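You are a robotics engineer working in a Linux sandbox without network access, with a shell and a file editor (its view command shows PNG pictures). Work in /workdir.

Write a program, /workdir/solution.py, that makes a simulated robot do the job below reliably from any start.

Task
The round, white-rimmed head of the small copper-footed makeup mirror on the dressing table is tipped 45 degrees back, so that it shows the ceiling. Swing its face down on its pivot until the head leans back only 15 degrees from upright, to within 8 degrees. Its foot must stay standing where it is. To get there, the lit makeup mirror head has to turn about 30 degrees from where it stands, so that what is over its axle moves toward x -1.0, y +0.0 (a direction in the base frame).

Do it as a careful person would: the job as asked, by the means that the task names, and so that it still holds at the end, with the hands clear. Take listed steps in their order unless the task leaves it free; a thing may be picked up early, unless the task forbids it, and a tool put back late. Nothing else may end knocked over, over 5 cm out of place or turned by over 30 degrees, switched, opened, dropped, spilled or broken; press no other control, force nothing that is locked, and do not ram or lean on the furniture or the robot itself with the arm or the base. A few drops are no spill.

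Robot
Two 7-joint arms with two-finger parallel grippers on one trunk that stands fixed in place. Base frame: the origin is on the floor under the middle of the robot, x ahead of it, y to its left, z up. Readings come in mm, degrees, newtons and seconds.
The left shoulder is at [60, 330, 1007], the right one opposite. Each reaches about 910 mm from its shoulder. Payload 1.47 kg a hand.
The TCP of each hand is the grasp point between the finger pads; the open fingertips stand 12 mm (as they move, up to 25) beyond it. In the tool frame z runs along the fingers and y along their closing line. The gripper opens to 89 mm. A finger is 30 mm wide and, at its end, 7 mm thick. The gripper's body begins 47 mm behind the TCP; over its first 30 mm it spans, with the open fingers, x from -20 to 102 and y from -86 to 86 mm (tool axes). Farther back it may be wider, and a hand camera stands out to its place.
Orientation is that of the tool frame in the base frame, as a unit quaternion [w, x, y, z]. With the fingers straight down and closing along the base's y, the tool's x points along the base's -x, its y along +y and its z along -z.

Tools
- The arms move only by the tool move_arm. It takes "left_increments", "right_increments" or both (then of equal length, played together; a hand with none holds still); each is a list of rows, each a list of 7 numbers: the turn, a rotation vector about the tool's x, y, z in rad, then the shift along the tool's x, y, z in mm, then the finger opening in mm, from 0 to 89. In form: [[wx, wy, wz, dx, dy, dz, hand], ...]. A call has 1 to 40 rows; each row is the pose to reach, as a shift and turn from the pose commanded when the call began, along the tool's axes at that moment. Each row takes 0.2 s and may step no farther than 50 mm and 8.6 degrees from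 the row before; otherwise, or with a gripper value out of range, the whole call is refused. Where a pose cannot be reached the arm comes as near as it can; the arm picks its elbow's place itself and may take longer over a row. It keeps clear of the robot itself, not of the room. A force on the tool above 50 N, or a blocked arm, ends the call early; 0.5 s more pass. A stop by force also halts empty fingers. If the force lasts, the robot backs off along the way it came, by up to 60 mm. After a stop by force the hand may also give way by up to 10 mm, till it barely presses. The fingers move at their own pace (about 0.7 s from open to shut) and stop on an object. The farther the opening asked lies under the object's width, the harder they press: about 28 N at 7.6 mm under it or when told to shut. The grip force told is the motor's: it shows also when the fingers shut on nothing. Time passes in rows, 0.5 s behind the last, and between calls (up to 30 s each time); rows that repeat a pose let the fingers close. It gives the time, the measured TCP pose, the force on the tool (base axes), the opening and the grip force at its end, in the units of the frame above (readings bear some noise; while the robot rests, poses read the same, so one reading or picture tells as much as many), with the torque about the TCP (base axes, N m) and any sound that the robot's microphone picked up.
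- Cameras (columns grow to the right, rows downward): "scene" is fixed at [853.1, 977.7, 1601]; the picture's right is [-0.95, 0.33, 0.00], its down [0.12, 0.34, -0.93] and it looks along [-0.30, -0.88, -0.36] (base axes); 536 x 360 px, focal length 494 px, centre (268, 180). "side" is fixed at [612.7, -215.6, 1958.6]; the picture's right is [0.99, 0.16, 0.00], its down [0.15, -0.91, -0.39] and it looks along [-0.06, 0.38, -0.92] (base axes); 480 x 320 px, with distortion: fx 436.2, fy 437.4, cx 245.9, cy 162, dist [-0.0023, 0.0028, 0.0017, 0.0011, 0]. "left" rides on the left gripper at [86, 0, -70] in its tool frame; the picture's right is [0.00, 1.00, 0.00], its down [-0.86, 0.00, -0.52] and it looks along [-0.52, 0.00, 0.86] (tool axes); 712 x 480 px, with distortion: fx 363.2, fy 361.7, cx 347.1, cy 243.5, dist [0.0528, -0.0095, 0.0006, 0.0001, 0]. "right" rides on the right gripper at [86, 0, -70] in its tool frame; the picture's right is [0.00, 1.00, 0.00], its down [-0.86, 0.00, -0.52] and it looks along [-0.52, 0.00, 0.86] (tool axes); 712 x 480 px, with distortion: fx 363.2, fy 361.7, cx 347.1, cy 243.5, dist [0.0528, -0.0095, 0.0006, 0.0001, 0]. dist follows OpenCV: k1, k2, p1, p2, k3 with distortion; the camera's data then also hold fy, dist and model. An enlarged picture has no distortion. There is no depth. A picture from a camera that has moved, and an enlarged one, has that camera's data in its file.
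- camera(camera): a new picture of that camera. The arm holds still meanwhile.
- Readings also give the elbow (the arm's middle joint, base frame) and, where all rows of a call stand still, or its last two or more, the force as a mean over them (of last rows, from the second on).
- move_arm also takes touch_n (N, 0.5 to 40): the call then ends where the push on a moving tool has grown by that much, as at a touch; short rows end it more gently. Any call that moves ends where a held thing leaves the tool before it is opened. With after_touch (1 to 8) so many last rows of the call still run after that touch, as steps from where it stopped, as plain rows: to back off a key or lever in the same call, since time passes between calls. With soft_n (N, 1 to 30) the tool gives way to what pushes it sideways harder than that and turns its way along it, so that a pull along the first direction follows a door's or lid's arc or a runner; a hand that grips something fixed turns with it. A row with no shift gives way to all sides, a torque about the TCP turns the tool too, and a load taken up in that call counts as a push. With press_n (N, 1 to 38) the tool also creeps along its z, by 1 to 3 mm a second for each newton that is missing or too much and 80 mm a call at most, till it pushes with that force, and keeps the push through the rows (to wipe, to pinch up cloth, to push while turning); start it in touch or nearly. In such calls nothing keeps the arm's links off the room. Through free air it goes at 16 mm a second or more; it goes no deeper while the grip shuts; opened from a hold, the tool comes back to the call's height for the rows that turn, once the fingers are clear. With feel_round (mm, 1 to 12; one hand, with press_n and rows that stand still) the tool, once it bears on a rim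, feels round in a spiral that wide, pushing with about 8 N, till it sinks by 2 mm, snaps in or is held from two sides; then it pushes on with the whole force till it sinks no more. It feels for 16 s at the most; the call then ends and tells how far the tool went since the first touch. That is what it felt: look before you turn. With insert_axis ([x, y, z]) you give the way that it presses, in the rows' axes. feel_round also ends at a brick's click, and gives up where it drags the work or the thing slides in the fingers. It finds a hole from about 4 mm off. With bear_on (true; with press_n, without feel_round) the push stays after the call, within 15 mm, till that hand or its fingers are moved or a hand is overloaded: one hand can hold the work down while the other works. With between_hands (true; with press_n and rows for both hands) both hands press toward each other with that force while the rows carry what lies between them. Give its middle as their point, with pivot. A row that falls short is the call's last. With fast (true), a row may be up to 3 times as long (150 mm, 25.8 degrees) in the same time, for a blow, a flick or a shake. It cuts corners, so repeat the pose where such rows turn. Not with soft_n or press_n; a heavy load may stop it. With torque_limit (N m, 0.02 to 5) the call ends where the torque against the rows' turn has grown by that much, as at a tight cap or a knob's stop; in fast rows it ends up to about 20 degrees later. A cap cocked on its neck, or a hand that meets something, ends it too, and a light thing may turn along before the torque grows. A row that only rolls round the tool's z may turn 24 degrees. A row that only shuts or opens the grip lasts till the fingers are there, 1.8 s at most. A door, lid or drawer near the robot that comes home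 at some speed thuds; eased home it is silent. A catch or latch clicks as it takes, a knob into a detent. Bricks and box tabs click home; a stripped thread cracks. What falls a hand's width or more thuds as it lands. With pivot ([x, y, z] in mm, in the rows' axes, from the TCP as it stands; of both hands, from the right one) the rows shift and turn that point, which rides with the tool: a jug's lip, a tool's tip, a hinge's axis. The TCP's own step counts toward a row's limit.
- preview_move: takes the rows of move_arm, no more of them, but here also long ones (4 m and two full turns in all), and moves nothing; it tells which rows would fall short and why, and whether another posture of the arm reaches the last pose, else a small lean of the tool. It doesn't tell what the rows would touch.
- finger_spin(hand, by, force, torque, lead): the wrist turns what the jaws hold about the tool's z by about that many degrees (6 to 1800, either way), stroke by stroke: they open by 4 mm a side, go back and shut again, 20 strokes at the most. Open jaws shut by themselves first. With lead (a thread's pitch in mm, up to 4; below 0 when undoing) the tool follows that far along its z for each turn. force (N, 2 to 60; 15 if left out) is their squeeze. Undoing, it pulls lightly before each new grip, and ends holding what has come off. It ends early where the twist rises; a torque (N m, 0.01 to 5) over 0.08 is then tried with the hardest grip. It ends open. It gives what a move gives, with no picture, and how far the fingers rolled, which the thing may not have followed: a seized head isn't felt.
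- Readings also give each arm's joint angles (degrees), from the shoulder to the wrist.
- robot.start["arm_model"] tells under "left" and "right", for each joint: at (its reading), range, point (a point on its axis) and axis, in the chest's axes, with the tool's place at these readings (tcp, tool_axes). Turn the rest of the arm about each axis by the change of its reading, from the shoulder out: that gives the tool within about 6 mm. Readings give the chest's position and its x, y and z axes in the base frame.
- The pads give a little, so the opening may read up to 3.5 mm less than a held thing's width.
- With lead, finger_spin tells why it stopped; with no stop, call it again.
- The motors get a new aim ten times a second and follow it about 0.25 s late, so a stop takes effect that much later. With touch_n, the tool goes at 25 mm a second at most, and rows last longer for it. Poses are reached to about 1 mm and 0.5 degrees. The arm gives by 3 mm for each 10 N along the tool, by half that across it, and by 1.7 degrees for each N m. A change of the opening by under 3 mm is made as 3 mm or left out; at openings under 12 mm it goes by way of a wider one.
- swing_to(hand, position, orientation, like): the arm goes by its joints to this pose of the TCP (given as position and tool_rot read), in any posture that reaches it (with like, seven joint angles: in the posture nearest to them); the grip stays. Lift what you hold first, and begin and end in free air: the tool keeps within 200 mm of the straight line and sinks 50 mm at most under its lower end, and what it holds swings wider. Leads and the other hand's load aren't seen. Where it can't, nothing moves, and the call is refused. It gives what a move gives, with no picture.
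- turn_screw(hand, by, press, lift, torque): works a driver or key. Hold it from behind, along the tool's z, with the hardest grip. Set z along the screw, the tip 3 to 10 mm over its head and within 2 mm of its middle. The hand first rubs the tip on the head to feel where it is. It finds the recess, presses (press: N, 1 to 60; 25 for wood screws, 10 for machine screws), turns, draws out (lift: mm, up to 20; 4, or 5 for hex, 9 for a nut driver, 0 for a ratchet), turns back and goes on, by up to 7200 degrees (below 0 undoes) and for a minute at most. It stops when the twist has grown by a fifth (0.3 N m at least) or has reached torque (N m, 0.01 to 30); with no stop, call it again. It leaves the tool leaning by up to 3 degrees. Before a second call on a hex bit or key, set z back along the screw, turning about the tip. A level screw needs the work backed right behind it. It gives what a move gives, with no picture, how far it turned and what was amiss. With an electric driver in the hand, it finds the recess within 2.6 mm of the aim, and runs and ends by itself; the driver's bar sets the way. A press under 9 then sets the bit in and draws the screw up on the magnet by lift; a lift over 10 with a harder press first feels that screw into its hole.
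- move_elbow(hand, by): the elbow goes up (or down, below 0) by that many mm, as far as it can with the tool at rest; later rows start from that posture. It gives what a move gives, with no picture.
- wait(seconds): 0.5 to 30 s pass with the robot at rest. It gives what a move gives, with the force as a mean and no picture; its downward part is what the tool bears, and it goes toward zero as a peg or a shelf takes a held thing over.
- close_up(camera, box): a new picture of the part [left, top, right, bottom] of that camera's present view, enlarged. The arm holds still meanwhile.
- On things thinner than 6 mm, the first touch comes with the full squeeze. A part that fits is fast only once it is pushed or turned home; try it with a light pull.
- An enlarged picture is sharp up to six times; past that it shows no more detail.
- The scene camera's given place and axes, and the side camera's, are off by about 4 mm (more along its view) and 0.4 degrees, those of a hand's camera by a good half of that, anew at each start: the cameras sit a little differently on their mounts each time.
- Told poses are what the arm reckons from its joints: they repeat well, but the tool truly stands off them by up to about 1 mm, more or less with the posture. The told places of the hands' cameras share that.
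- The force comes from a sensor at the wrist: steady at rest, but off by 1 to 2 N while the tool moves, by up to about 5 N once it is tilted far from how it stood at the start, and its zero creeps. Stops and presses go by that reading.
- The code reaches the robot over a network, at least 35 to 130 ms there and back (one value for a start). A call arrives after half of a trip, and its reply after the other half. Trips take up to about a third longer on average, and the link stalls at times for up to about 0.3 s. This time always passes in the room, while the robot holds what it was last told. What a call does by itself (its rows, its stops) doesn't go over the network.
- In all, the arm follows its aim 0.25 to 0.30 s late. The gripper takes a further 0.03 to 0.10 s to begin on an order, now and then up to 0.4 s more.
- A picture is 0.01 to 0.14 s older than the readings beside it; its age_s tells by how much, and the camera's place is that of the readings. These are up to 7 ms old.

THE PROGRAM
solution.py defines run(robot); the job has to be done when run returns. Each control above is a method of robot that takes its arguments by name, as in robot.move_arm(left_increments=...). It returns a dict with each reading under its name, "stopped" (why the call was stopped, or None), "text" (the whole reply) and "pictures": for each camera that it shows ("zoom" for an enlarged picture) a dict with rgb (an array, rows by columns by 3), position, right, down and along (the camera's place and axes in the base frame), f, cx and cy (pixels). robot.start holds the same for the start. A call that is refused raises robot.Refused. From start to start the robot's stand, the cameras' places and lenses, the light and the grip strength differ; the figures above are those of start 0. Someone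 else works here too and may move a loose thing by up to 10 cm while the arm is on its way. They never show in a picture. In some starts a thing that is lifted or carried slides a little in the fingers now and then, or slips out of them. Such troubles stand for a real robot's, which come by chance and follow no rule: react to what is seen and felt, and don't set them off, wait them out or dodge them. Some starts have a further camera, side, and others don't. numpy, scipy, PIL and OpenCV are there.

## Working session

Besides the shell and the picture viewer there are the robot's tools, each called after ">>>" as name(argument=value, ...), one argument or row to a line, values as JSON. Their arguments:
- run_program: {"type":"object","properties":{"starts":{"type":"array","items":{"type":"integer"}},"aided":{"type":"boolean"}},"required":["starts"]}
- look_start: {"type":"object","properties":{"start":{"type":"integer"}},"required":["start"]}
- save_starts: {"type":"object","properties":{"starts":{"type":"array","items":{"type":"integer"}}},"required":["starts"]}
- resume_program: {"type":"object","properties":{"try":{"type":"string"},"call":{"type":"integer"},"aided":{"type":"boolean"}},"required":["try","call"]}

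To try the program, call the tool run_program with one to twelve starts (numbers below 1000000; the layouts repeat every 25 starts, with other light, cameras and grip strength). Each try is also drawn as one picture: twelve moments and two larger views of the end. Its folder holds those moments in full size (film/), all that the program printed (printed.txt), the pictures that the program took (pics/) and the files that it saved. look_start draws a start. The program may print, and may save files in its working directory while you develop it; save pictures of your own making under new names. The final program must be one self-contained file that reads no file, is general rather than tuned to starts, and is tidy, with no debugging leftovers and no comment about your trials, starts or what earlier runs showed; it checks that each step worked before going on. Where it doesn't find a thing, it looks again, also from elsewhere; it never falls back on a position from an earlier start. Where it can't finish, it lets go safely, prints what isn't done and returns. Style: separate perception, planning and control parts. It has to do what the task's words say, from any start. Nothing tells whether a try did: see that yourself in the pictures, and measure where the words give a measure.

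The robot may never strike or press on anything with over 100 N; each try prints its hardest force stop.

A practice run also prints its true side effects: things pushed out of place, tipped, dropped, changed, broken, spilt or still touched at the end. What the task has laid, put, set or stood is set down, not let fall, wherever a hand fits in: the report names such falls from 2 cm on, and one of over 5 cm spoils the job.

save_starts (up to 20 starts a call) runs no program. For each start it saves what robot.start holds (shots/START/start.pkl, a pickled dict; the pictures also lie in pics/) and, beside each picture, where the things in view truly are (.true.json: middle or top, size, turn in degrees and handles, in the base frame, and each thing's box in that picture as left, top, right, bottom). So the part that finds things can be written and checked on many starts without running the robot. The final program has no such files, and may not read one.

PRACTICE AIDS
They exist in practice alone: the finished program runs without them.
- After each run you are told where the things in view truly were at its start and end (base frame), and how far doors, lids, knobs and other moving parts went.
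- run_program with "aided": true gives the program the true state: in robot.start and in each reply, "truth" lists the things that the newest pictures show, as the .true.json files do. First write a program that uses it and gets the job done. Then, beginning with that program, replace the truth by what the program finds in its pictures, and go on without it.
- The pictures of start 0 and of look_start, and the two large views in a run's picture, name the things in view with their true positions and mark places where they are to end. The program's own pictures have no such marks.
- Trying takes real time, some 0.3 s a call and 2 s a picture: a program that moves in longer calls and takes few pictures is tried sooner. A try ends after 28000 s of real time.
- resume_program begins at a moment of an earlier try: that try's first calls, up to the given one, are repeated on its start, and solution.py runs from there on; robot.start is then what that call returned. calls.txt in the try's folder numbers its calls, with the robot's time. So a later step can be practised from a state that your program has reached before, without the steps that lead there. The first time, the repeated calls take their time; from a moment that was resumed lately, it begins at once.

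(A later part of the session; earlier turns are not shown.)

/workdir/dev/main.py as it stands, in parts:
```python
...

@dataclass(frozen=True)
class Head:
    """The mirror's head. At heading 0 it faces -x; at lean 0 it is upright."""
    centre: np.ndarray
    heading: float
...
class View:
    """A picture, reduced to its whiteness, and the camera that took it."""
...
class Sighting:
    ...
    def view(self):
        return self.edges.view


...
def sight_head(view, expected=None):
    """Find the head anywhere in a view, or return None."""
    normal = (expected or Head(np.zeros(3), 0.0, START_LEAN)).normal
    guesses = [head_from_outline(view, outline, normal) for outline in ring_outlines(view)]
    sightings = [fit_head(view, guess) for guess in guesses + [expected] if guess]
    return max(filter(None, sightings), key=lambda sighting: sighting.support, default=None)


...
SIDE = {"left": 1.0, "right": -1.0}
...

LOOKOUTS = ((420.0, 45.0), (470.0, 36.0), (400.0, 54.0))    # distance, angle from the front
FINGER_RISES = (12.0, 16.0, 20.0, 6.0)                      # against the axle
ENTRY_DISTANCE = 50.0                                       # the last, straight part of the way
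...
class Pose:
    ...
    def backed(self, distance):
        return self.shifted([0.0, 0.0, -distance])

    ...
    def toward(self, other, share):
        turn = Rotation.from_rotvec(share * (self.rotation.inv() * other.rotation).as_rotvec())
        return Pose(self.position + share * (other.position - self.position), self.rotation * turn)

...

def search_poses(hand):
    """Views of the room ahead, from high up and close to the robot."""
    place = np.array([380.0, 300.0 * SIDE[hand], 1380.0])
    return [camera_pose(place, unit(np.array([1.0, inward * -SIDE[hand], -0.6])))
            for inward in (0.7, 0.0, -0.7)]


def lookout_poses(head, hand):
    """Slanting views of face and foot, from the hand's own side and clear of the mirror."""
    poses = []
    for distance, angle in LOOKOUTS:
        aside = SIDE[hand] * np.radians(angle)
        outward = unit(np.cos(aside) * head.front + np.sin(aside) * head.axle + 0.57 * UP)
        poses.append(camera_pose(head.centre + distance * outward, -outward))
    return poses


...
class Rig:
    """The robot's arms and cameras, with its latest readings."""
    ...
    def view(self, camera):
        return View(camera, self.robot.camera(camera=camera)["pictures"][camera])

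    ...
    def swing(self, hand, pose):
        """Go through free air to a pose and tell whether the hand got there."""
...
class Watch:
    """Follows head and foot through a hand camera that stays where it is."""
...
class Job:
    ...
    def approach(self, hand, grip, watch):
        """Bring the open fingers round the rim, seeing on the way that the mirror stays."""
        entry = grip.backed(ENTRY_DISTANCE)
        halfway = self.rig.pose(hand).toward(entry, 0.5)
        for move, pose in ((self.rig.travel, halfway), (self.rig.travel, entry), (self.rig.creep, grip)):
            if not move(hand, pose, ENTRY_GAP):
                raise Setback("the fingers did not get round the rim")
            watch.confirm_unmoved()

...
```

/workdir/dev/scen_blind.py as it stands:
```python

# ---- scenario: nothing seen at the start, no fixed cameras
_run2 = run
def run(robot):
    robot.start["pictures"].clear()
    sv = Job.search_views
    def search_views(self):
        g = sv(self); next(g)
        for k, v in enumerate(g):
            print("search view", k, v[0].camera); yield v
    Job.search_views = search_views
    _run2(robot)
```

```bash
cd /workdir && cat dev/kin.py
```

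```text
import numpy as np, pickle
from scipy.spatial.transform import Rotation as Rot
from scipy.optimize import least_squares
class Arm:
    def __init__(s, start, hand):
        m = start["arm_model"][hand]
        A = np.array(start["chest axes"]).T; o = np.array(start["chest position"])
        s.q0 = np.array(m["at"]); s.rng = np.array(m["range"])
        s.pts = np.array(m["point"]) @ A.T + o; s.ax = np.array(m["axis"]) @ A.T
        s.ax /= np.linalg.norm(s.ax, axis=1)[:, None]
        s.tcp = A @ np.array(m["tcp"]) + o; s.R0 = A @ np.array(m["tool_axes"]).T
    def fk(s, q):
        Rs = Rot.from_rotvec(s.ax*np.radians(np.asarray(q)-s.q0)[:, None]).as_matrix()
        R = np.eye(3); t = np.zeros(3); pts = []
        for i in range(7):
            pts.append(R@s.pts[i]+t)
            t = t + R@(s.pts[i]-Rs[i]@s.pts[i]); R = R@Rs[i]
        return R@s.tcp+t, R@s.R0, np.array(pts)
    def ik(s, p, R, q, margin=3, w=0.01):
        q = np.clip(q, s.rng[:,0]+margin+.01, s.rng[:,1]-margin-.01); qs = q.copy()
        def res(q):
            pp, RR, _ = s.fk(q)
            return np.r_[pp-p, 300*Rot.from_matrix(RR@R.T).as_rotvec(), w*(q-qs)]
        o = least_squares(res, q, bounds=(s.rng[:,0]+margin, s.rng[:,1]-margin), max_nfev=60)
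        return o.x, np.linalg.norm(o.fun[:6])
def tri(cams, uvs):
    import cv2
    A = np.zeros((3,3)); b = np.zeros(3)
    for c, uv in zip(cams, uvs):
        K = np.array([[c['f'],0,c['cx']],[0,c.get('fy',c['f']),c['cy']],[0,0,1]])
        x,y = cv2.undistortPoints(np.array([[uv]],float),K,np.array(c.get('dist',np.zeros(5)),float))[0,0]
        d = x*c['right']+y*c['down']+c['along']; d/=np.linalg.norm(d)
        M = np.eye(3)-np.outer(d,d); A+=M; b+=M@c['position']
    return np.linalg.solve(A,b)
```

```bash
cd /workdir && cat > dev/t6.py <<'EOF'
import sys; sys.path.insert(0,'dev')
import main as M, kin, pickle, numpy as np
np.set_printoptions(precision=1, suppress=True, linewidth=200)
st = pickle.load(open('shots/0/start.pkl','rb'))
rng = np.random.default_rng(0)
for hand in ('left','right'):
    A = kin.Arm(st, hand)
    print(hand, A.rng.tolist())
    def best(p):
        out=[]
        for k in range(8):
            q0 = A.q0 if k==0 else rng.uniform(A.rng[:,0],A.rng[:,1])
            q,e = A.ik(p.position, p.rotation.as_matrix(), q0); out.append((round(e,1), q))
        return out[0], min(o[0] for o in out)
    for p in M.search_poses(hand):
        print('search', p.position, p.rotation.apply([0,0,1]), best(p))
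    h = M.Head(np.array([754.,60,1120]),0,45)
    for p in M.lookout_poses(h, hand):
        print('lookout', p.position, p.rotation.apply([0,0,1]), p.position+p.rotation.apply(M.CAMERA_PLACE), best(p))
EOF
python dev/t6.py
cat > dev/scen_x.py <<'EOF'

def run(robot):
    for hand in SIDE:
        for pose in search_poses(hand):
            x, y, z, w = pose.rotation.as_quat().tolist()
            try:
                r = robot.swing_to(hand=hand, position=pose.position.tolist(), orientation=[w, x, y, z], like=robot.start[f"{hand}_joint angles"])
                print(hand, "ok", r["text"][:200])
            except robot.Refused as e:
                print(hand, pose.position, e)
EOF
cat dev/main.py dev/scen_x.py > solution.py
```

```text
left [[-175.0, 175.0], [-116.0, 118.0], [-175.0, 175.0], [-3.0, 181.0], [-175.0, 175.0], [-95.0, 178.0], [-175.0, 175.0]]
search [ 443.2  255.7 1300.4] [ 0.8 -0.6  0.1] ((np.float64(0.0), array([  10.3,  -54.4,   -5.7,  145. ,   97.2,   28.6, -100.7])), np.float64(0.0))
search [ 450.3  300.  1294.2] [1. 0. 0.] ((np.float64(0.0), array([ 12.5, -48.5,  12.2, 147.6,  73. , -21.4, -62.2])), np.float64(0.0))
search [ 443.2  344.3 1300.4] [0.8 0.6 0.1] ((np.float64(263.8), array([ 155.2,  -59. ,  -44.1,  147.5,  -36.9,  175. , -172. ])), np.float64(0.0))
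lookout [ 547.   267.  1243.8] [ 0.7 -0.7  0. ] [ 496.  318. 1328.] ((np.float64(0.0), array([  22.5,  -29.8,  -26.4,  132.8,   94.8,   45. , -113.4])), np.float64(0.0))
lookout [ 482.   257.6 1268.5] [ 0.8 -0.6  0. ] [ 423.7  300.  1352.7] ((np.float64(0.0), array([  13.1,  -46. ,   -9.7,  142.5,   97.9,   29.9, -106.4])), np.float64(0.0))
lookout [ 592.1  282.8 1233.9] [ 0.6 -0.8  0. ] [ 549.7  341.1 1318.1] ((np.float64(0.0), array([  26.6,  -13.6,  -39.8,  120.6,   92. ,   65.6, -112.7])), np.float64(0.0))
right [[-175.0, 175.0], [-116.0, 118.0], [-175.0, 175.0], [-3.0, 181.0], [-175.0, 175.0], [-95.0, 178.0], [-175.0, 175.0]]
search [ 443.2 -255.7 1300.4] [0.8 0.6 0.1] ((np.float64(0.0), array([  27. ,  -56.5,  -12.6,  144.5,   93.2,   15.7, -102.8])), np.float64(0.0))
search [ 450.3 -300.  1294.2] [1. 0. 0.] ((np.float64(292.3), array([ 172. ,  -68.2,  -14. ,  158.1,   -9.5,  175. , -172. ])), np.float64(0.0))
search [ 443.2 -344.3 1300.4] [ 0.8 -0.6  0.1] ((np.float64(263.5), array([ 155.2,  -58.9,  -44.1,  147.4,  -36.9,  175. , -172. ])), np.float64(0.0))
lookout [ 547.  -147.  1243.8] [0.7 0.7 0. ] [ 496. -198. 1328.] ((np.float64(0.0), array([  43.1,  -28.4,  -23.6,  129.9,  113.4,   25. , -126.8])), np.float64(0.0))
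lookout [ 482.  -137.6 1268.5] [0.8 0.6 0. ] [ 423.7 -180.  1352.7] ((np.float64(0.0), array([  20. ,  -38.5,    4.8,  135.4,  126.2,   15.1, -123.8])), np.float64(0.0))
lookout [ 592.1 -162.8 1233.9] [0.6 0.8 0. ] [ 549.7 -221.1 1318.1] ((np.float64(0.0), array([  54.6,  -20. ,  -44.3,  122.6,   98.8,   41.5, -118.8])), np.float64(0.0))
```

>>> run_program(
  starts=[6],
  aided=true,
)

```text
start 6: the program ran to its end; ended at 0 s after 6 calls; force stops 0; side effects: none; picture: runs/014_start6/film.png
truly, at the start (base frame, mm): lit makeup mirror head middle [760.0, 110.0, 1114.0], turned to 45.0 degrees (shut -5.0, open 45.0)
truly, at the end (base frame, mm): lit makeup mirror head middle [760.0, 110.0, 1114.0], turned to 45.0 degrees (shut -5.0, open 45.0)
truly, parts that move: lit makeup mirror head turns from -5 (shut) to 45 (open) degrees: 45 at the start, 45 to 45 on the way, 45 at the end
left [ 443.21712114  255.7480152  1300.36735948] it found no way there; nothing moved
left [ 450.2504303   300.         1294.20444626] it found no way there; nothing moved
left [ 443.21712114  344.2519848  1300.36735948] it found no way there; nothing moved
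right [ 443.21712114 -255.7480152  1300.36735948] it found no way there; nothing moved
right [ 450.2504303  -300.         1294.20444626] it found no way there; nothing moved
right [ 443.21712114 -344.2519848  1300.36735948] it found no way there; nothing moved
```

```bash
cd /workdir && python - <<'EOF'
p='dev/main.py'; s=open(p).read()
old=s[s.index('def search_poses(hand):'):s.index('def lookout_poses')]
new='''def search_poses(hand):
    """Views of the room ahead, from high up and close to the robot, with the fingers tipped forward."""
    place = np.array([400.0, 220.0 * SIDE[hand], 1330.0])
    return [Pose(place, Rotation.from_euler("yz", [180.0 - tip, pan * SIDE[hand]], degrees=True))
            for tip, pan in SEARCH_TURNS]


'''
s=s.replace(old,new)
s=s.replace('''LOOKOUTS = (''','''SEARCH_TURNS = ((35.0, -20.0), (35.0, 20.0), (20.0, -20.0))  # tip from straight down, pan outward
LOOKOUTS = (''',1)
open(p,'w').write(s)
EOF
cat > dev/scen_x.py <<'EOF'

def run(robot):
    rig = Rig(robot)
    for poses in zip(*map(search_poses, SIDE)):
        for hand, pose in zip(SIDE, poses):
            ok = rig.swing(hand, pose)
            s = sight_head(rig.view(hand))
            print(hand, ok, rig.reading[hand+"_joint angles"], rig.reading[hand+"_elbow"], s and (s.head, s.support))
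EOF
cat dev/main.py dev/scen_x.py > solution.py
```

```text
(no output)
```

>>> run_program(
  starts=[6,7],
  aided=true,
)

```text
start 6: the program ran to its end; ended at 11 s after 12 calls; force stops 0; side effects: none; picture: runs/015_start6/film.png
truly, at the start (base frame, mm): lit makeup mirror head middle [760.0, 110.0, 1114.0], turned to 45.0 degrees (shut -5.0, open 45.0)
truly, at the end (base frame, mm): lit makeup mirror head middle [760.0, 110.0, 1114.0], turned to 45.0 degrees (shut -5.0, open 45.0)
truly, parts that move: lit makeup mirror head turns from -5 (shut) to 45 (open) degrees: 45 at the start, 45 to 45 on the way, 45 at the end
left True [65.9, -40.6, -20.4, 99.2, -27.7, 86.2, -159.9] [14.0, 477.0, 1261.9] (Head(centre=array([ 752.13105218,  112.06681135, 1121.88032798]), heading=np.float64(-0.017722197742108772), lean=np.float64(44.88903018233171)), np.float64(1.0))
right True [65.7, -40.5, -20.3, 99.1, -27.7, 86.3, -160.2] [14.1, -477.0, 1261.9] (Head(centre=array([ 747.85356178,  112.62073428, 1120.63003299]), heading=np.float64(0.6276998276297832), lean=np.float64(45.09203100937074)), np.float64(0.9944444444444445))
left True [40.4, -27.5, -1.4, 92.5, -30.0, 94.5, -128.8] [-6.9, 387.9, 1291.1] (Head(centre=array([ 750.35642911,  112.0073793 , 1121.05572628]), heading=np.float64(0.08707636054714352), lean=np.float64(45.06845967909489)), np.float64(0.9555555555555556))
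right True [40.8, -27.6, -1.5, 92.8, -30.5, 94.3, -128.7] [-7.0, -388.8, 1291.0] None
left True [76.0, -28.3, -30.0, 80.5, -23.4, 104.4, -163.0] [62.0, 432.0, 1286.9] (Head(centre=array([ 752.53118622,  112.2377507 , 1121.50479008]), heading=np.float64(-0.47564720511625025), lean=np.float64(45.28787736524218)), np.float64(1.0))
right True [76.0, -28.5, -30.1, 80.7, -23.4, 104.2, -163.4] [60.9, -433.2, 1286.1] (Head(centre=array([ 748.40231384,  112.67564274, 1121.35899395]), heading=np.float64(0.395621013056058), lean=np.float64(45.04193521953452)), np.float64(0.8055555555555556))

start 7: the program ran to its end; ended at 12 s after 12 calls; force stops 0; side effects: none; picture: runs/015_start7/film.png
truly, at the start (base frame, mm): lit makeup mirror head middle [760.0, 10.0, 1114.0], turned to 45.0 degrees (shut -5.0, open 45.0)
truly, at the end (base frame, mm): lit makeup mirror head middle [760.0, 10.0, 1114.0], turned to 45.0 degrees (shut -5.0, open 45.0)
truly, parts that move: lit makeup mirror head turns from -5 (shut) to 45 (open) degrees: 45 at the start, 45 to 45 on the way, 45 at the end
left True [54.7, -38.4, -16.6, 99.8, -20.6, 83.4, -165.5] [-9.9, 454.9, 1268.2] (Head(centre=array([ 753.40160816,   10.41919686, 1120.51328078]), heading=np.float64(0.011582738705808188), lean=np.float64(45.10181136309746)), np.float64(1.0))
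right True [65.7, -40.6, -20.3, 99.2, -27.8, 86.0, -160.0] [13.9, -476.8, 1261.0] (Head(centre=array([ 751.21771872,    7.07604833, 1118.97966965]), heading=np.float64(0.38355484907028636), lean=np.float64(45.264457286909284)), np.float64(1.0))
left True [20.2, -28.4, 9.3, 93.7, -21.3, 90.3, -135.3] [-30.9, 354.0, 1288.9] (Head(centre=array([ 753.27072502,   10.5825167 , 1121.19555198]), heading=np.float64(-0.7149819479250015), lean=np.float64(45.40873143266005)), np.float64(0.7777777777777778))
right True [40.8, -27.4, -1.6, 92.6, -30.3, 94.5, -128.5] [-6.0, -388.9, 1291.1] (Head(centre=array([ 750.14761548,    7.81486989, 1120.00353605]), heading=np.float64(0.36416499826485166), lean=np.float64(45.04142218045221)), np.float64(0.7444444444444445))
left True [58.4, -24.5, -22.8, 81.0, -14.7, 101.7, -169.8] [37.1, 407.1, 1294.0] (Head(centre=array([ 752.94651054,   10.68663185, 1120.28588213]), heading=np.float64(0.14661854107762246), lean=np.float64(45.20005228121467)), np.float64(1.0))
right True [74.9, -28.0, -29.6, 80.5, -22.8, 104.3, -163.4] [59.9, -431.0, 1287.0] (Head(centre=array([ 751.61139097,    6.66583555, 1119.72156354]), heading=np.float64(0.3909047326425521), lean=np.float64(45.17621165470839)), np.float64(1.0))
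```

```bash
cd /workdir && cat dev/main.py dev/log_tail.py dev/scen_blind.py > solution.py
```

```text
(no output)
```

>>> run_program(
  starts=[6,7,8],
)

```text
start 6: the program ran to its end; ended at 50 s after 36 calls; force stops 0; side effects: none; picture: runs/016_start6/film.png
truly, at the start (base frame, mm): lit makeup mirror head middle [760.0, 110.0, 1114.0], turned to 45.0 degrees (shut -5.0, open 45.0)
truly, at the end (base frame, mm): lit makeup mirror head middle [756.0, 110.0, 1112.0], turned to 15.1 degrees (shut -5.0, open 45.0); ring dish middle [720.0, 290.0, 869.0], turned -90.0 degrees; hot roller middle [770.0, -150.0, 893.0], turned -90.0 degrees; gold ring middle [740.0, 370.0, 863.0], turned -90.0 degrees; white swatch tile middle [760.0, -80.0, 864.0], turned -94.0 degrees; hot roller middle [790.0, -210.0, 893.0], turned -90.0 degrees; lit makeup mirror dimmer middle [730.0, 110.0, 896.0], turned to 0.0 degrees (shut 0.0, open 180.0)
truly, parts that move: lit makeup mirror head turns from -5 (shut) to 45 (open) degrees: 45 at the start, 15.1 to 45 on the way, 15.1 at the end; lit makeup mirror dimmer turns from 0 (shut) to 180 (open) degrees: 0 at the start, 0 to 0 on the way, 0 at the end; ultrasonic bath lid turns from 0 (shut) to 105 (open) degrees: -0 at the start, -0 to -0 on the way, -0 at the end; blusher compact lid turns from 0 (shut) to 125 (open) degrees: -0 at the start, -0 to -0 on the way, -0 at the end
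search view 0 left
measured [ 761.6  108.  1105.5] -0.3 44.5 {'right': 1.0, 'left': 0.98}
measured [ 763.   108.5 1104.5] 0.1 14.9 {'right': 1.0, 'left': 0.97}
Done: the head was last measured leaning back 14.9 degrees (asked: 15), its stand 2 mm from where it stood.
maxF 3.4 Mz [-0.06, -0.09, -0.0, -0.03] foot [0.0, 0.0, 0.0, 0.0] gap (16.0, 17.0) cpu 8.5

start 7: the program ran to its end; ended at 52 s after 38 calls; force stops 0; side effects: none; picture: runs/016_start7/film.png
truly, at the start (base frame, mm): lit makeup mirror head middle [760.0, 10.0, 1114.0], turned to 45.0 degrees (shut -5.0, open 45.0)
truly, at the end (base frame, mm): lit makeup mirror head middle [756.0, 10.0, 1112.0], turned to 15.0 degrees (shut -5.0, open 45.0); ring dish middle [720.0, 190.0, 869.0], turned -90.0 degrees; hot roller middle [770.0, -250.0, 893.0], turned -90.0 degrees; gold ring middle [740.0, 270.0, 863.0], turned -90.0 degrees; white swatch tile middle [760.0, -180.0, 864.0], turned -94.0 degrees; hot roller middle [790.0, -310.0, 893.0], turned -90.0 degrees; lit makeup mirror dimmer middle [730.0, 10.0, 896.0], turned to 0.0 degrees (shut 0.0, open 180.0)
truly, parts that move: lit makeup mirror head turns from -5 (shut) to 45 (open) degrees: 45 at the start, 15 to 45 on the way, 15 at the end; lit makeup mirror dimmer turns from 0 (shut) to 180 (open) degrees: 0 at the start, 0 to 0 on the way, 0 at the end; ultrasonic bath start key slides from 0 (shut) to 3 (open) mm: -0 at the start, -0 to -0 on the way, -0 at the end; ultrasonic bath lid turns from 0 (shut) to 105 (open) degrees: -0 at the start, -0 to -0 on the way, -0 at the end; blusher compact lid turns from 0 (shut) to 125 (open) degrees: -0 at the start, -0 to -0 on the way, -0 at the end
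search view 0 left
measured [ 761.5   11.3 1106.9] 0.2 44.6 {'right': 0.99, 'left': 0.98}
measured [ 762.5   11.7 1106.3] -0.0 14.8 {'right': 0.99, 'left': 0.99}
Done: the head was last measured leaning back 14.8 degrees (asked: 15), its stand 1 mm from where it stood.
maxF 3.6 Mz [-0.07, -0.08, -0.06, -0.08] foot [0.0, 0.0, 0.0, 0.0] gap (16.1, 27.7) cpu 7.8

start 8: the program ran to its end; ended at 51 s after 36 calls; force stops 0; side effects: none; picture: runs/016_start8/film.png
truly, at the start (base frame, mm): lit makeup mirror head middle [760.0, 60.0, 1114.0], turned to 45.0 degrees (shut -5.0, open 45.0)
truly, at the end (base frame, mm): lit makeup mirror head middle [756.0, 60.0, 1112.0], turned to 15.0 degrees (shut -5.0, open 45.0); ring dish middle [720.0, 240.0, 869.0], turned -90.0 degrees; hot roller middle [770.0, -200.0, 893.0], turned -90.0 degrees; gold ring middle [740.0, 320.0, 863.0], turned -90.0 degrees; white swatch tile middle [760.0, -130.0, 864.0], turned -94.0 degrees; hot roller middle [790.0, -260.0, 893.0], turned -90.0 degrees; lit makeup mirror dimmer middle [730.0, 60.0, 896.0], turned to 0.0 degrees (shut 0.0, open 180.0)
truly, parts that move: lit makeup mirror head turns from -5 (shut) to 45 (open) degrees: 45 at the start, 15 to 45 on the way, 15 at the end; lit makeup mirror dimmer turns from 0 (shut) to 180 (open) degrees: 0 at the start, 0 to 0 on the way, 0 at the end; ultrasonic bath lid turns from 0 (shut) to 105 (open) degrees: -0 at the start, -0 to -0 on the way, -0 at the end; blusher compact lid turns from 0 (shut) to 125 (open) degrees: -0 at the start, -0 to -0 on the way, -0 at the end
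search view 0 left
measured [ 764.2   60.3 1104.6] 0.2 44.5 {'right': 1.0, 'left': 0.98}
measured [ 765.3   60.5 1103.8] 0.2 14.7 {'right': 0.99, 'left': 0.98}
Done: the head was last measured leaning back 14.7 degrees (asked: 15), its stand 1 mm from where it stood.
maxF 4.9 Mz [-0.09, -0.03, -0.07, -0.07] foot [0.0, 0.0, 0.0, 0.0] gap (16.0, 15.4) cpu 8.1
```

```bash
cd /workdir && python - <<'EOF'
p='dev/main.py'; s=open(p).read()
old='''        entry = grip.backed(ENTRY_DISTANCE)
        halfway = self.rig.pose(hand).toward(entry, 0.5)
        for move, pose in ((self.rig.travel, halfway), (self.rig.travel, entry), (self.rig.creep, grip)):
'''
new='''        start, entry = self.rig.pose(hand), grip.backed(ENTRY_DISTANCE)
        legs = [(self.rig.travel, start.toward(entry, share)) for share in (0.45, 0.75, 1.0)]
        for move, pose in legs + [(self.rig.creep, grip)]:
'''
assert old in s
s=s.replace(old,new)
open(p,'w').write(s)
EOF
cat > dev/scen_trouble.py <<'EOF'

# ---- scenario: told camera places are off until the hand is on its way (looks like a moved mirror);
# then a faked slip, then a faked foot shift
_run2 = run
def run(robot):
    rng = np.random.default_rng(int(abs(robot.start["pictures"]["scene"]["position"][0]) * 10))
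    a = rng.uniform(0, 2 * np.pi)
    off = {"d": 95 * np.array([-abs(np.cos(a)), np.sin(a), 0.0])}
    print("offset", off["d"].round())
    v0 = View.__init__
    def init(self, camera, picture):
        v0(self, camera, picture); self.position = self.position + off["d"]
    View.__init__ = init
    c0 = Watch.confirm_unmoved
    def confirm(self):
        off["d"] = np.zeros(3); c0(self)
    Watch.confirm_unmoved = confirm
    n = {"holds": 0, "foot": 0}
    h0 = Rig.holds_rim
    def holds(self, hand):
        n["holds"] += 1
        return h0(self, hand) and n["holds"] != 3
    Rig.holds_rim = holds
    f0 = Watch.foot_stays
    def stays(self):
        n["foot"] += 1
        return f0(self) and n["foot"] != 3
    Watch.foot_stays = stays
    _run2(robot)
EOF
cat dev/main.py dev/log_tail.py dev/scen_trouble.py > solution.py
```

```text
(no output)
```

>>> run_program(
  starts=[9,10,11,12,13,14],
)

```text
start 9: the program ran to its end; ended at 155 s after 111 calls; force stops 0; side effects: none; picture: runs/017_start9/film.png
truly, at the start (base frame, mm): lit makeup mirror head middle [760.0, 110.0, 1114.0], turned to 45.0 degrees (shut -5.0, open 45.0)
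truly, at the end (base frame, mm): lit makeup mirror head middle [755.0, 111.0, 1112.0], turned to 14.9 degrees (shut -5.0, open 45.0); hot roller middle [770.0, -150.0, 893.0], turned -90.0 degrees; ring dish middle [720.0, 290.0, 869.0], turned -90.0 degrees; gold ring middle [740.0, 370.0, 863.0], turned -90.0 degrees; white swatch tile middle [760.0, -80.0, 864.0], turned -94.0 degrees; hot roller middle [790.0, -210.0, 893.0], turned -90.0 degrees; lit makeup mirror dimmer middle [730.0, 111.0, 896.0], turned to 0.0 degrees (shut 0.0, open 180.0)
truly, parts that move: lit makeup mirror head turns from -5 (shut) to 45 (open) degrees: 45 at the start, 14.9 to 45 on the way, 14.9 at the end; lit makeup mirror dimmer turns from 0 (shut) to 180 (open) degrees: 0 at the start, 0 to 0 on the way, 0 at the end; ultrasonic bath start key slides from 0 (shut) to 3 (open) mm: -0 at the start, -0 to -0 on the way, -0 at the end; ultrasonic bath lid turns from 0 (shut) to 105 (open) degrees: -0 at the start, -0 to -0 on the way, -0 at the end; blusher compact lid turns from 0 (shut) to 125 (open) degrees: -0 at the start, -0 to -0 on the way, -0 at the end
offset [-91.  26.   0.]
measured [ 667.6  137.4 1102.7] 0.4 45.3 {'right': 1.0, 'left': 1.0, 'scene': 0.97, 'side': 0.94}
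Setback: the mirror has moved since it was measured.
measured [ 758.7  111.4 1103.1] 0.3 45.3 {'right': 1.0, 'left': 1.0, 'scene': 0.97, 'side': 0.9}
Setback: the rim slipped out of the fingers.
measured [ 759.9  111.7 1102.6] 0.6 35.7 {'right': 0.99, 'left': 0.97, 'scene': 0.97, 'side': 0.94}
Setback: the foot was not seen to stay put.
measured [ 759.3  112.4 1102.8] 0.9 32.7 {'right': 0.98, 'left': 0.98, 'scene': 0.98, 'side': 0.97}
measured [ 760.8  112.2 1102.4] 0.9 15.0 {'right': 1.0, 'left': 0.94, 'side': 0.97}
Done: the head was last measured leaning back 15.0 degrees (asked: 15), its stand 2 mm from where it stood.
maxF 4.0 Mz [-0.07, -0.0, -0.04, -0.06, 0.05, -0.07, -0.07] foot [0.0, 0.0, 0.0, 0.0, 0.0, 0.0] gap (16.0, 27.1) cpu 33.6

start 10: the program ran to its end; ended at 158 s after 120 calls; force stops 0; side effects: none; picture: runs/017_start10/film.png
truly, at the start (base frame, mm): lit makeup mirror head middle [760.0, 10.0, 1114.0], turned to 45.0 degrees (shut -5.0, open 45.0)
truly, at the end (base frame, mm): lit makeup mirror head middle [756.0, 10.0, 1112.0], turned to 15.1 degrees (shut -5.0, open 45.0); ring dish middle [720.0, 190.0, 869.0], turned -90.0 degrees; hot roller middle [770.0, -250.0, 893.0], turned -90.0 degrees; gold ring middle [740.0, 270.0, 863.0], turned -90.0 degrees; white swatch tile middle [760.0, -180.0, 864.0], turned -94.0 degrees; hot roller middle [790.0, -310.0, 893.0], turned -90.0 degrees; lit makeup mirror dimmer middle [730.0, 10.0, 896.0], turned to 0.0 degrees (shut 0.0, open 180.0)
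truly, parts that move: lit makeup mirror head turns from -5 (shut) to 45 (open) degrees: 45 at the start, 15.1 to 45 on the way, 15.1 at the end; lit makeup mirror dimmer turns from 0 (shut) to 180 (open) degrees: 0 at the start, 0 to 0 on the way, 0 at the end; ultrasonic bath start key slides from 0 (shut) to 3 (open) mm: -0 at the start, -0 to -0 on the way, -0 at the end; blusher compact lid turns from 0 (shut) to 125 (open) degrees: -0 at the start, -0 to -0 on the way, -0 at the end; heated roller set lid turns from 0 (shut) to 100 (open) degrees: -0 at the start, -0 to -0 on the way, -0 at the end; heated roller set switch turns from 0 (shut) to 56 (open) degrees: -0 at the start, -0 to -0 on the way, -0 at the end
offset [-78.  54.   0.]
measured [ 681.6   65.1 1105.1] 0.4 45.1 {'right': 1.0, 'left': 0.99, 'scene': 0.99, 'side': 1.0}
Setback: the mirror has moved since it was measured.
measured [ 759.5   11.8 1105. ] 0.5 45.1 {'right': 1.0, 'left': 1.0, 'scene': 0.99, 'side': 1.0}
Setback: the rim slipped out of the fingers.
measured [ 760.8   11.2 1105. ] 0.2 35.5 {'right': 0.99, 'left': 0.97, 'scene': 0.97, 'side': 0.99}
Setback: the foot was not seen to stay put.
measured [ 760.5   11.3 1105. ] 0.2 32.1 {'right': 0.98, 'left': 0.99, 'scene': 0.96, 'side': 0.98}
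measured [ 761.3   11.1 1104.2] -0.0 15.1 {'right': 1.0, 'left': 0.99, 'scene': 0.98, 'side': 0.96}
Done: the head was last measured leaning back 15.1 degrees (asked: 15), its stand 2 mm from where it stood.
maxF 4.1 Mz [0.06, 0.09, 0.13, 0.01, 0.07, 0.05, 0.05] foot [0.0, 0.0, 0.0, 0.0, 0.0, 0.0] gap (15.9, 17.6) cpu 31.0

start 11: the program ran to its end; ended at 150 s after 107 calls; force stops 0; side effects: none; picture: runs/017_start11/film.png
truly, at the start (base frame, mm): lit makeup mirror head middle [760.0, 60.0, 1114.0], turned to 45.0 degrees (shut -5.0, open 45.0)
truly, at the end (base frame, mm): lit makeup mirror head middle [756.0, 60.0, 1112.0], turned to 14.8 degrees (shut -5.0, open 45.0); ring dish middle [720.0, 240.0, 869.0], turned -90.0 degrees; hot roller middle [770.0, -200.0, 893.0], turned -90.0 degrees; gold ring middle [740.0, 320.0, 863.0], turned -90.0 degrees; white swatch tile middle [760.0, -130.0, 864.0], turned -94.0 degrees; hot roller middle [790.0, -260.0, 893.0], turned -90.0 degrees; lit makeup mirror dimmer middle [730.0, 60.0, 896.0], turned to 0.0 degrees (shut 0.0, open 180.0)
truly, parts that move: lit makeup mirror head turns from -5 (shut) to 45 (open) degrees: 45 at the start, 14.8 to 45 on the way, 14.8 at the end; lit makeup mirror dimmer turns from 0 (shut) to 180 (open) degrees: 0 at the start, 0 to 0 on the way, 0 at the end; ultrasonic bath start key slides from 0 (shut) to 3 (open) mm: -0 at the start, -0 to -0 on the way, -0 at the end; ultrasonic bath lid turns from 0 (shut) to 105 (open) degrees: -0 at the start, -0 to -0 on the way, -0 at the end; blusher compact lid turns from 0 (shut) to 125 (open) degrees: -0 at the start, -0 to -0 on the way, -0 at the end
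offset [-75.  58.   0.]
measured [ 685.9  115.8 1105.1] 0.2 45.1 {'right': 1.0, 'left': 1.0, 'scene': 1.0, 'side': 1.0}
Setback: the mirror has moved since it was measured.
measured [ 760.8   58.  1105. ] 0.2 45.1 {'right': 1.0, 'left': 1.0, 'scene': 1.0, 'side': 0.98}
Setback: the rim slipped out of the fingers.
measured [ 762.1   58.3 1104.6] 0.2 34.9 {'right': 1.0, 'left': 0.98, 'scene': 1.0, 'side': 0.99}
Setback: the foot was not seen to stay put.
measured [ 761.6   58.3 1104.6] 0.1 31.7 {'right': 0.98, 'left': 0.99, 'scene': 0.98, 'side': 0.98}
measured [ 762.3   58.6 1104.1] -0.1 14.9 {'right': 1.0, 'left': 0.99, 'scene': 0.93, 'side': 0.96}
Done: the head was last measured leaning back 14.9 degrees (asked: 15), its stand 2 mm from where it stood.
maxF 3.3 Mz [-0.02, -0.06, -0.08, -0.09, -0.06, -0.04, -0.07] foot [0.0, 0.0, 0.0, 0.0, 0.0, 0.0] gap (16.0, 17.2) cpu 31.5

start 12: the program ran to its end; ended at 158 s after 109 calls; force stops 0; side effects: none; picture: runs/017_start12/film.png
truly, at the start (base frame, mm): lit makeup mirror head middle [760.0, 110.0, 1114.0], turned to 45.0 degrees (shut -5.0, open 45.0)
truly, at the end (base frame, mm): lit makeup mirror head middle [755.0, 111.0, 1112.0], turned to 14.8 degrees (shut -5.0, open 45.0); ring dish middle [720.0, 290.0, 869.0], turned -90.0 degrees; hot roller middle [770.0, -150.0, 893.0], turned -90.0 degrees; gold ring middle [740.0, 370.0, 863.0], turned -90.0 degrees; white swatch tile middle [760.0, -80.0, 864.0], turned -94.0 degrees; hot roller middle [790.0, -210.0, 893.0], turned -90.0 degrees; lit makeup mirror dimmer middle [730.0, 111.0, 896.0], turned to 0.0 degrees (shut 0.0, open 180.0)
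truly, parts that move: lit makeup mirror head turns from -5 (shut) to 45 (open) degrees: 45 at the start, 14.8 to 45 on the way, 14.8 at the end; lit makeup mirror dimmer turns from 0 (shut) to 180 (open) degrees: 0 at the start, 0 to 0 on the way, 0 at the end; ultrasonic bath start key slides from 0 (shut) to 3 (open) mm: -0 at the start, -0 to -0 on the way, -0 at the end; ultrasonic bath lid turns from 0 (shut) to 105 (open) degrees: -0 at the start, -0 to -0 on the way, -0 at the end; blusher compact lid turns from 0 (shut) to 125 (open) degrees: -0 at the start, -0 to -0 on the way, -0 at the end
offset [-80.  52.   0.]
measured [ 680.8  161.9 1105.4] -0.3 45.0 {'right': 1.0, 'left': 1.0, 'scene': 1.0, 'side': 0.95}
Setback: the mirror has moved since it was measured.
measured [ 760.   109.9 1105.3] -0.4 45.0 {'right': 1.0, 'left': 1.0, 'scene': 1.0, 'side': 0.94}
Setback: the rim slipped out of the fingers.
measured [ 761.2  110.6 1104.9] 0.1 35.3 {'right': 0.99, 'left': 0.97, 'scene': 0.97, 'side': 0.99}
Setback: the foot was not seen to stay put.
measured [ 760.9  110.7 1105.3] -0.1 32.2 {'right': 0.99, 'left': 0.99, 'scene': 0.98, 'side': 0.96}
measured [ 761.2  110.9 1104.8] 0.2 14.7 {'right': 1.0, 'left': 0.98, 'side': 0.96}
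Done: the head was last measured leaning back 14.7 degrees (asked: 15), its stand 2 mm from where it stood.
maxF 3.8 Mz [-0.06, -0.07, -0.07, -0.11, -0.09, -0.1, -0.07] foot [0.0, 0.0, 0.0, 0.0, 0.0, 0.0] gap (16.0, 28.0) cpu 32.6

start 13: the program ran to its end; ended at 149 s after 109 calls; force stops 0; side effects: none; picture: runs/017_start13/film.png
truly, at the start (base frame, mm): lit makeup mirror head middle [760.0, 10.0, 1114.0], turned to 45.0 degrees (shut -5.0, open 45.0)
truly, at the end (base frame, mm): lit makeup mirror head middle [756.0, 11.0, 1112.0], turned to 15.2 degrees (shut -5.0, open 45.0); ring dish middle [720.0, 190.0, 869.0], turned -90.0 degrees; hot roller middle [770.0, -250.0, 893.0], turned -90.0 degrees; gold ring middle [740.0, 270.0, 863.0], turned -90.0 degrees; white swatch tile middle [760.0, -180.0, 864.0], turned -94.0 degrees; hot roller middle [790.0, -310.0, 893.0], turned -90.0 degrees; lit makeup mirror dimmer middle [730.0, 11.0, 896.0], turned to 0.0 degrees (shut 0.0, open 180.0)
truly, parts that move: lit makeup mirror head turns from -5 (shut) to 45 (open) degrees: 45 at the start, 15.2 to 45 on the way, 15.2 at the end; lit makeup mirror dimmer turns from 0 (shut) to 180 (open) degrees: 0 at the start, 0 to 0 on the way, 0 at the end; ultrasonic bath start key slides from 0 (shut) to 3 (open) mm: -0 at the start, -0 to -0 on the way, -0 at the end; ultrasonic bath lid turns from 0 (shut) to 105 (open) degrees: -0 at the start, -0 to -0 on the way, -0 at the end; blusher compact lid turns from 0 (shut) to 125 (open) degrees: -0 at the start, -0 to -0 on the way, -0 at the end
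offset [-53.  79.   0.]
measured [ 709.    87.8 1104.8] 0.1 44.9 {'right': 1.0, 'left': 1.0, 'scene': 0.98, 'side': 1.0}
Setback: the mirror has moved since it was measured.
measured [ 761.4   10.  1105.5] 0.3 44.9 {'right': 1.0, 'left': 1.0, 'scene': 0.98, 'side': 1.0}
Setback: the rim slipped out of the fingers.
measured [ 763.1    9.3 1104.5] 0.2 35.1 {'right': 0.98, 'left': 0.98, 'scene': 0.98, 'side': 0.98}
Setback: the foot was not seen to stay put.
measured [ 762.3   10.7 1104.5] 0.4 32.3 {'right': 0.99, 'left': 0.99, 'scene': 0.96, 'side': 0.98}
measured [ 763.1   10.5 1103.8] 0.4 15.0 {'right': 0.99, 'left': 0.99, 'side': 0.98}
Done: the head was last measured leaning back 15.0 degrees (asked: 15), its stand 3 mm from where it stood.
maxF 3.3 Mz [-0.06, -0.08, -0.04, -0.05, -0.08, -0.04, -0.07] foot [0.0, 1.5, 1.5, 1.6, 1.6, 1.6] gap (16.1, 16.0) cpu 34.8

start 14: the program ran to its end; ended at 160 s after 122 calls; force stops 0; side effects: none; picture: runs/017_start14/film.png
truly, at the start (base frame, mm): lit makeup mirror head middle [760.0, 60.0, 1114.0], turned to 45.0 degrees (shut -5.0, open 45.0)
truly, at the end (base frame, mm): lit makeup mirror head middle [756.0, 60.0, 1112.0], turned to 15.1 degrees (shut -5.0, open 45.0); ring dish middle [720.0, 240.0, 869.0], turned -90.0 degrees; hot roller middle [770.0, -200.0, 893.0], turned -90.0 degrees; gold ring middle [740.0, 320.0, 863.0], turned -90.0 degrees; white swatch tile middle [760.0, -130.0, 864.0], turned -94.0 degrees; hot roller middle [790.0, -260.0, 893.0], turned -90.0 degrees; lit makeup mirror dimmer middle [730.0, 60.0, 896.0], turned to 0.0 degrees (shut 0.0, open 180.0)
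truly, parts that move: lit makeup mirror head turns from -5 (shut) to 45 (open) degrees: 45 at the start, 15.1 to 45 on the way, 15.1 at the end; lit makeup mirror dimmer turns from 0 (shut) to 180 (open) degrees: 0 at the start, 0 to 0 on the way, 0 at the end; blusher compact lid turns from 0 (shut) to 125 (open) degrees: -0 at the start, -0 to -0 on the way, -0 at the end; heated roller set lid turns from 0 (shut) to 100 (open) degrees: -0 at the start, -0 to -0 on the way, -0 at the end; heated roller set switch turns from 0 (shut) to 56 (open) degrees: -0 at the start, -0 to -0 on the way, -0 at the end
offset [-84.  45.   0.]
measured [ 677.8  105.7 1106.9] 0.4 44.9 {'right': 1.0, 'left': 1.0, 'scene': 0.99, 'side': 0.97}
Setback: the mirror has moved since it was measured.
measured [ 761.7   62.  1107.3] 0.5 44.8 {'right': 1.0, 'left': 1.0, 'scene': 0.99, 'side': 0.99}
Setback: the rim slipped out of the fingers.
measured [ 762.7   60.3 1106.2] 0.1 35.1 {'right': 0.99, 'left': 0.97, 'scene': 0.97, 'side': 0.97}
Setback: the foot was not seen to stay put.
measured [ 762.6   60.5 1106.3] 0.4 31.8 {'right': 0.99, 'left': 0.99, 'scene': 0.97, 'side': 0.93}
measured [ 763.2   60.5 1105.4] 0.5 15.0 {'right': 1.0, 'left': 0.99, 'side': 0.98}
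Done: the head was last measured leaning back 15.0 degrees (asked: 15), its stand 3 mm from where it stood.
maxF 2.3 Mz [0.05, 0.09, 0.07, -0.01, 0.04, 0.09, 0.07] foot [0.0, 0.0, 0.0, 0.0, 0.0, 0.0] gap (15.9, 17.2) cpu 30.4
```

```bash
cd /workdir && python - <<'EOF'
p='dev/main.py'; s=open(p).read()
old=s[s.index('SEARCH_TURNS = '):s.index('\n\n@dataclass(frozen=True)\nclass Pose')]
new='''SEARCH_TURNS = ((35.0, -20.0), (35.0, 20.0), (20.0, -20.0))     # tip from straight down, pan outward
LOOKOUTS = ((420.0, 45.0), (470.0, 36.0), (400.0, 54.0))        # distance, angle from the front
FINGER_RISES = (12.0, 16.0, 20.0, 6.0)                          # against the axle
ENTRY_DISTANCE = 50.0                                           # the last, straight part of the way
'''
s=s.replace(old,new)
s=s.replace('"""Views of the room ahead, from high up and close to the robot, with the fingers tipped forward."""','"""Views of the room ahead, from high up and close to the robot."""')
open(p,'w').write(s)
import ast
tree=ast.parse(s)
names=[n.id for n in ast.walk(tree) if isinstance(n,ast.Name) and isinstance(n.ctx,ast.Load)]+[n.attr for n in ast.walk(tree) if isinstance(n,ast.Attribute)]
defs=[n.name for n in ast.walk(tree) if isinstance(n,(ast.FunctionDef,ast.ClassDef))]+[t.id for n in tree.body if isinstance(n,ast.Assign) for t in n.targets]
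print("unused:",[d for d in defs if d not in names and not d.startswith('__')])
print("longest line", max(map(len,s.splitlines())), "lines", len(s.splitlines()))
EOF
cp dev/main.py solution.py && sed -n 326,400p solution.py && grep -nE "open\(|truth|pickle|import " solution.py
```

```text
unused: ['run']
longest line 112 lines 691

# ------------------------------------------------------------------- planning

SIDE = {"left": 1.0, "right": -1.0}
OTHER = {"left": "right", "right": "left"}
# A hand's camera in its tool frame: its place, and its right, down and along.
CAMERA_PLACE = np.array([86.0, 0.0, -70.0])
CAMERA_AXES = np.array([[0.0, 1.0, 0.0], [-0.856, 0.0, -0.517], [-0.517, 0.0, 0.856]])

SEARCH_TURNS = ((35.0, -20.0), (35.0, 20.0), (20.0, -20.0))     # tip from straight down, pan outward
LOOKOUTS = ((420.0, 45.0), (470.0, 36.0), (400.0, 54.0))        # distance, angle from the front
FINGER_RISES = (12.0, 16.0, 20.0, 6.0)                          # against the axle
ENTRY_DISTANCE = 50.0                                           # the last, straight part of the way


@dataclass(frozen=True)
class Pose:
    position: np.ndarray
    rotation: Rotation

    def shifted(self, along_tool_axes):
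        return Pose(self.position + self.rotation.apply(along_tool_axes), self.rotation)

    def backed(self, distance):
        return self.shifted([0.0, 0.0, -distance])

    def turned(self, head, angle):
        """Carried round the head's axle, adding the angle to the head's lean."""
        turn = Rotation.from_rotvec(np.radians(angle) * head.axle)
        return Pose(head.pivot + turn.apply(self.position - head.pivot), turn * self.rotation)

    def toward(self, other, share):
        turn = Rotation.from_rotvec(share * (self.rotation.inv() * other.rotation).as_rotvec())
        return Pose(self.position + share * (other.position - self.position), self.rotation * turn)

    def distance(self, other):
        return np.linalg.norm(other.position - self.position)

    def angle(self, other):
        return np.degrees((self.rotation.inv() * other.rotation).magnitude())


def camera_pose(place, along):
    """The tool pose that has its camera upright at a place, looking along a direction."""
    right = unit(np.cross(along, UP))
    rotation = Rotation.from_matrix(np.c_[right, np.cross(along, right), along] @ CAMERA_AXES)
    return Pose(place - rotation.apply(CAMERA_PLACE), rotation)


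def search_poses(hand):
    """Views of the room ahead, from high up and close to the robot."""
    place = np.array([400.0, 220.0 * SIDE[hand], 1330.0])
    return [Pose(place, Rotation.from_euler("yz", [180.0 - tip, pan * SIDE[hand]], degrees=True))
            for tip, pan in SEARCH_TURNS]


def lookout_poses(head, hand):
    """Slanting views of face and foot, from the hand's own side and clear of the mirror."""
    poses = []
    for distance, angle in LOOKOUTS:
        aside = SIDE[hand] * np.radians(angle)
        outward = unit(np.cos(aside) * head.front + np.sin(aside) * head.axle + 0.57 * UP)
        poses.append(camera_pose(head.centre + distance * outward, -outward))
    return poses


def hands_by_nearness(head):
    return ("left", "right") if head.centre[1] >= 0 else ("right", "left")


def rim_grips(head, hand):
    """Pinches of face and back at the side of the rim, with the hand's camera on top.

    The fingers lie nearly along the axle, so that turning the head is a roll of
    the wrist. Letting them rise more brings the wrist nearer, but also lower.
9:from dataclasses import dataclass, replace
11:import cv2
12:import numpy as np
13:from scipy.ndimage import gaussian_filter1d, map_coordinates
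14:from scipy.optimize import least_squares
15:from scipy.spatial.transform import Rotation
```

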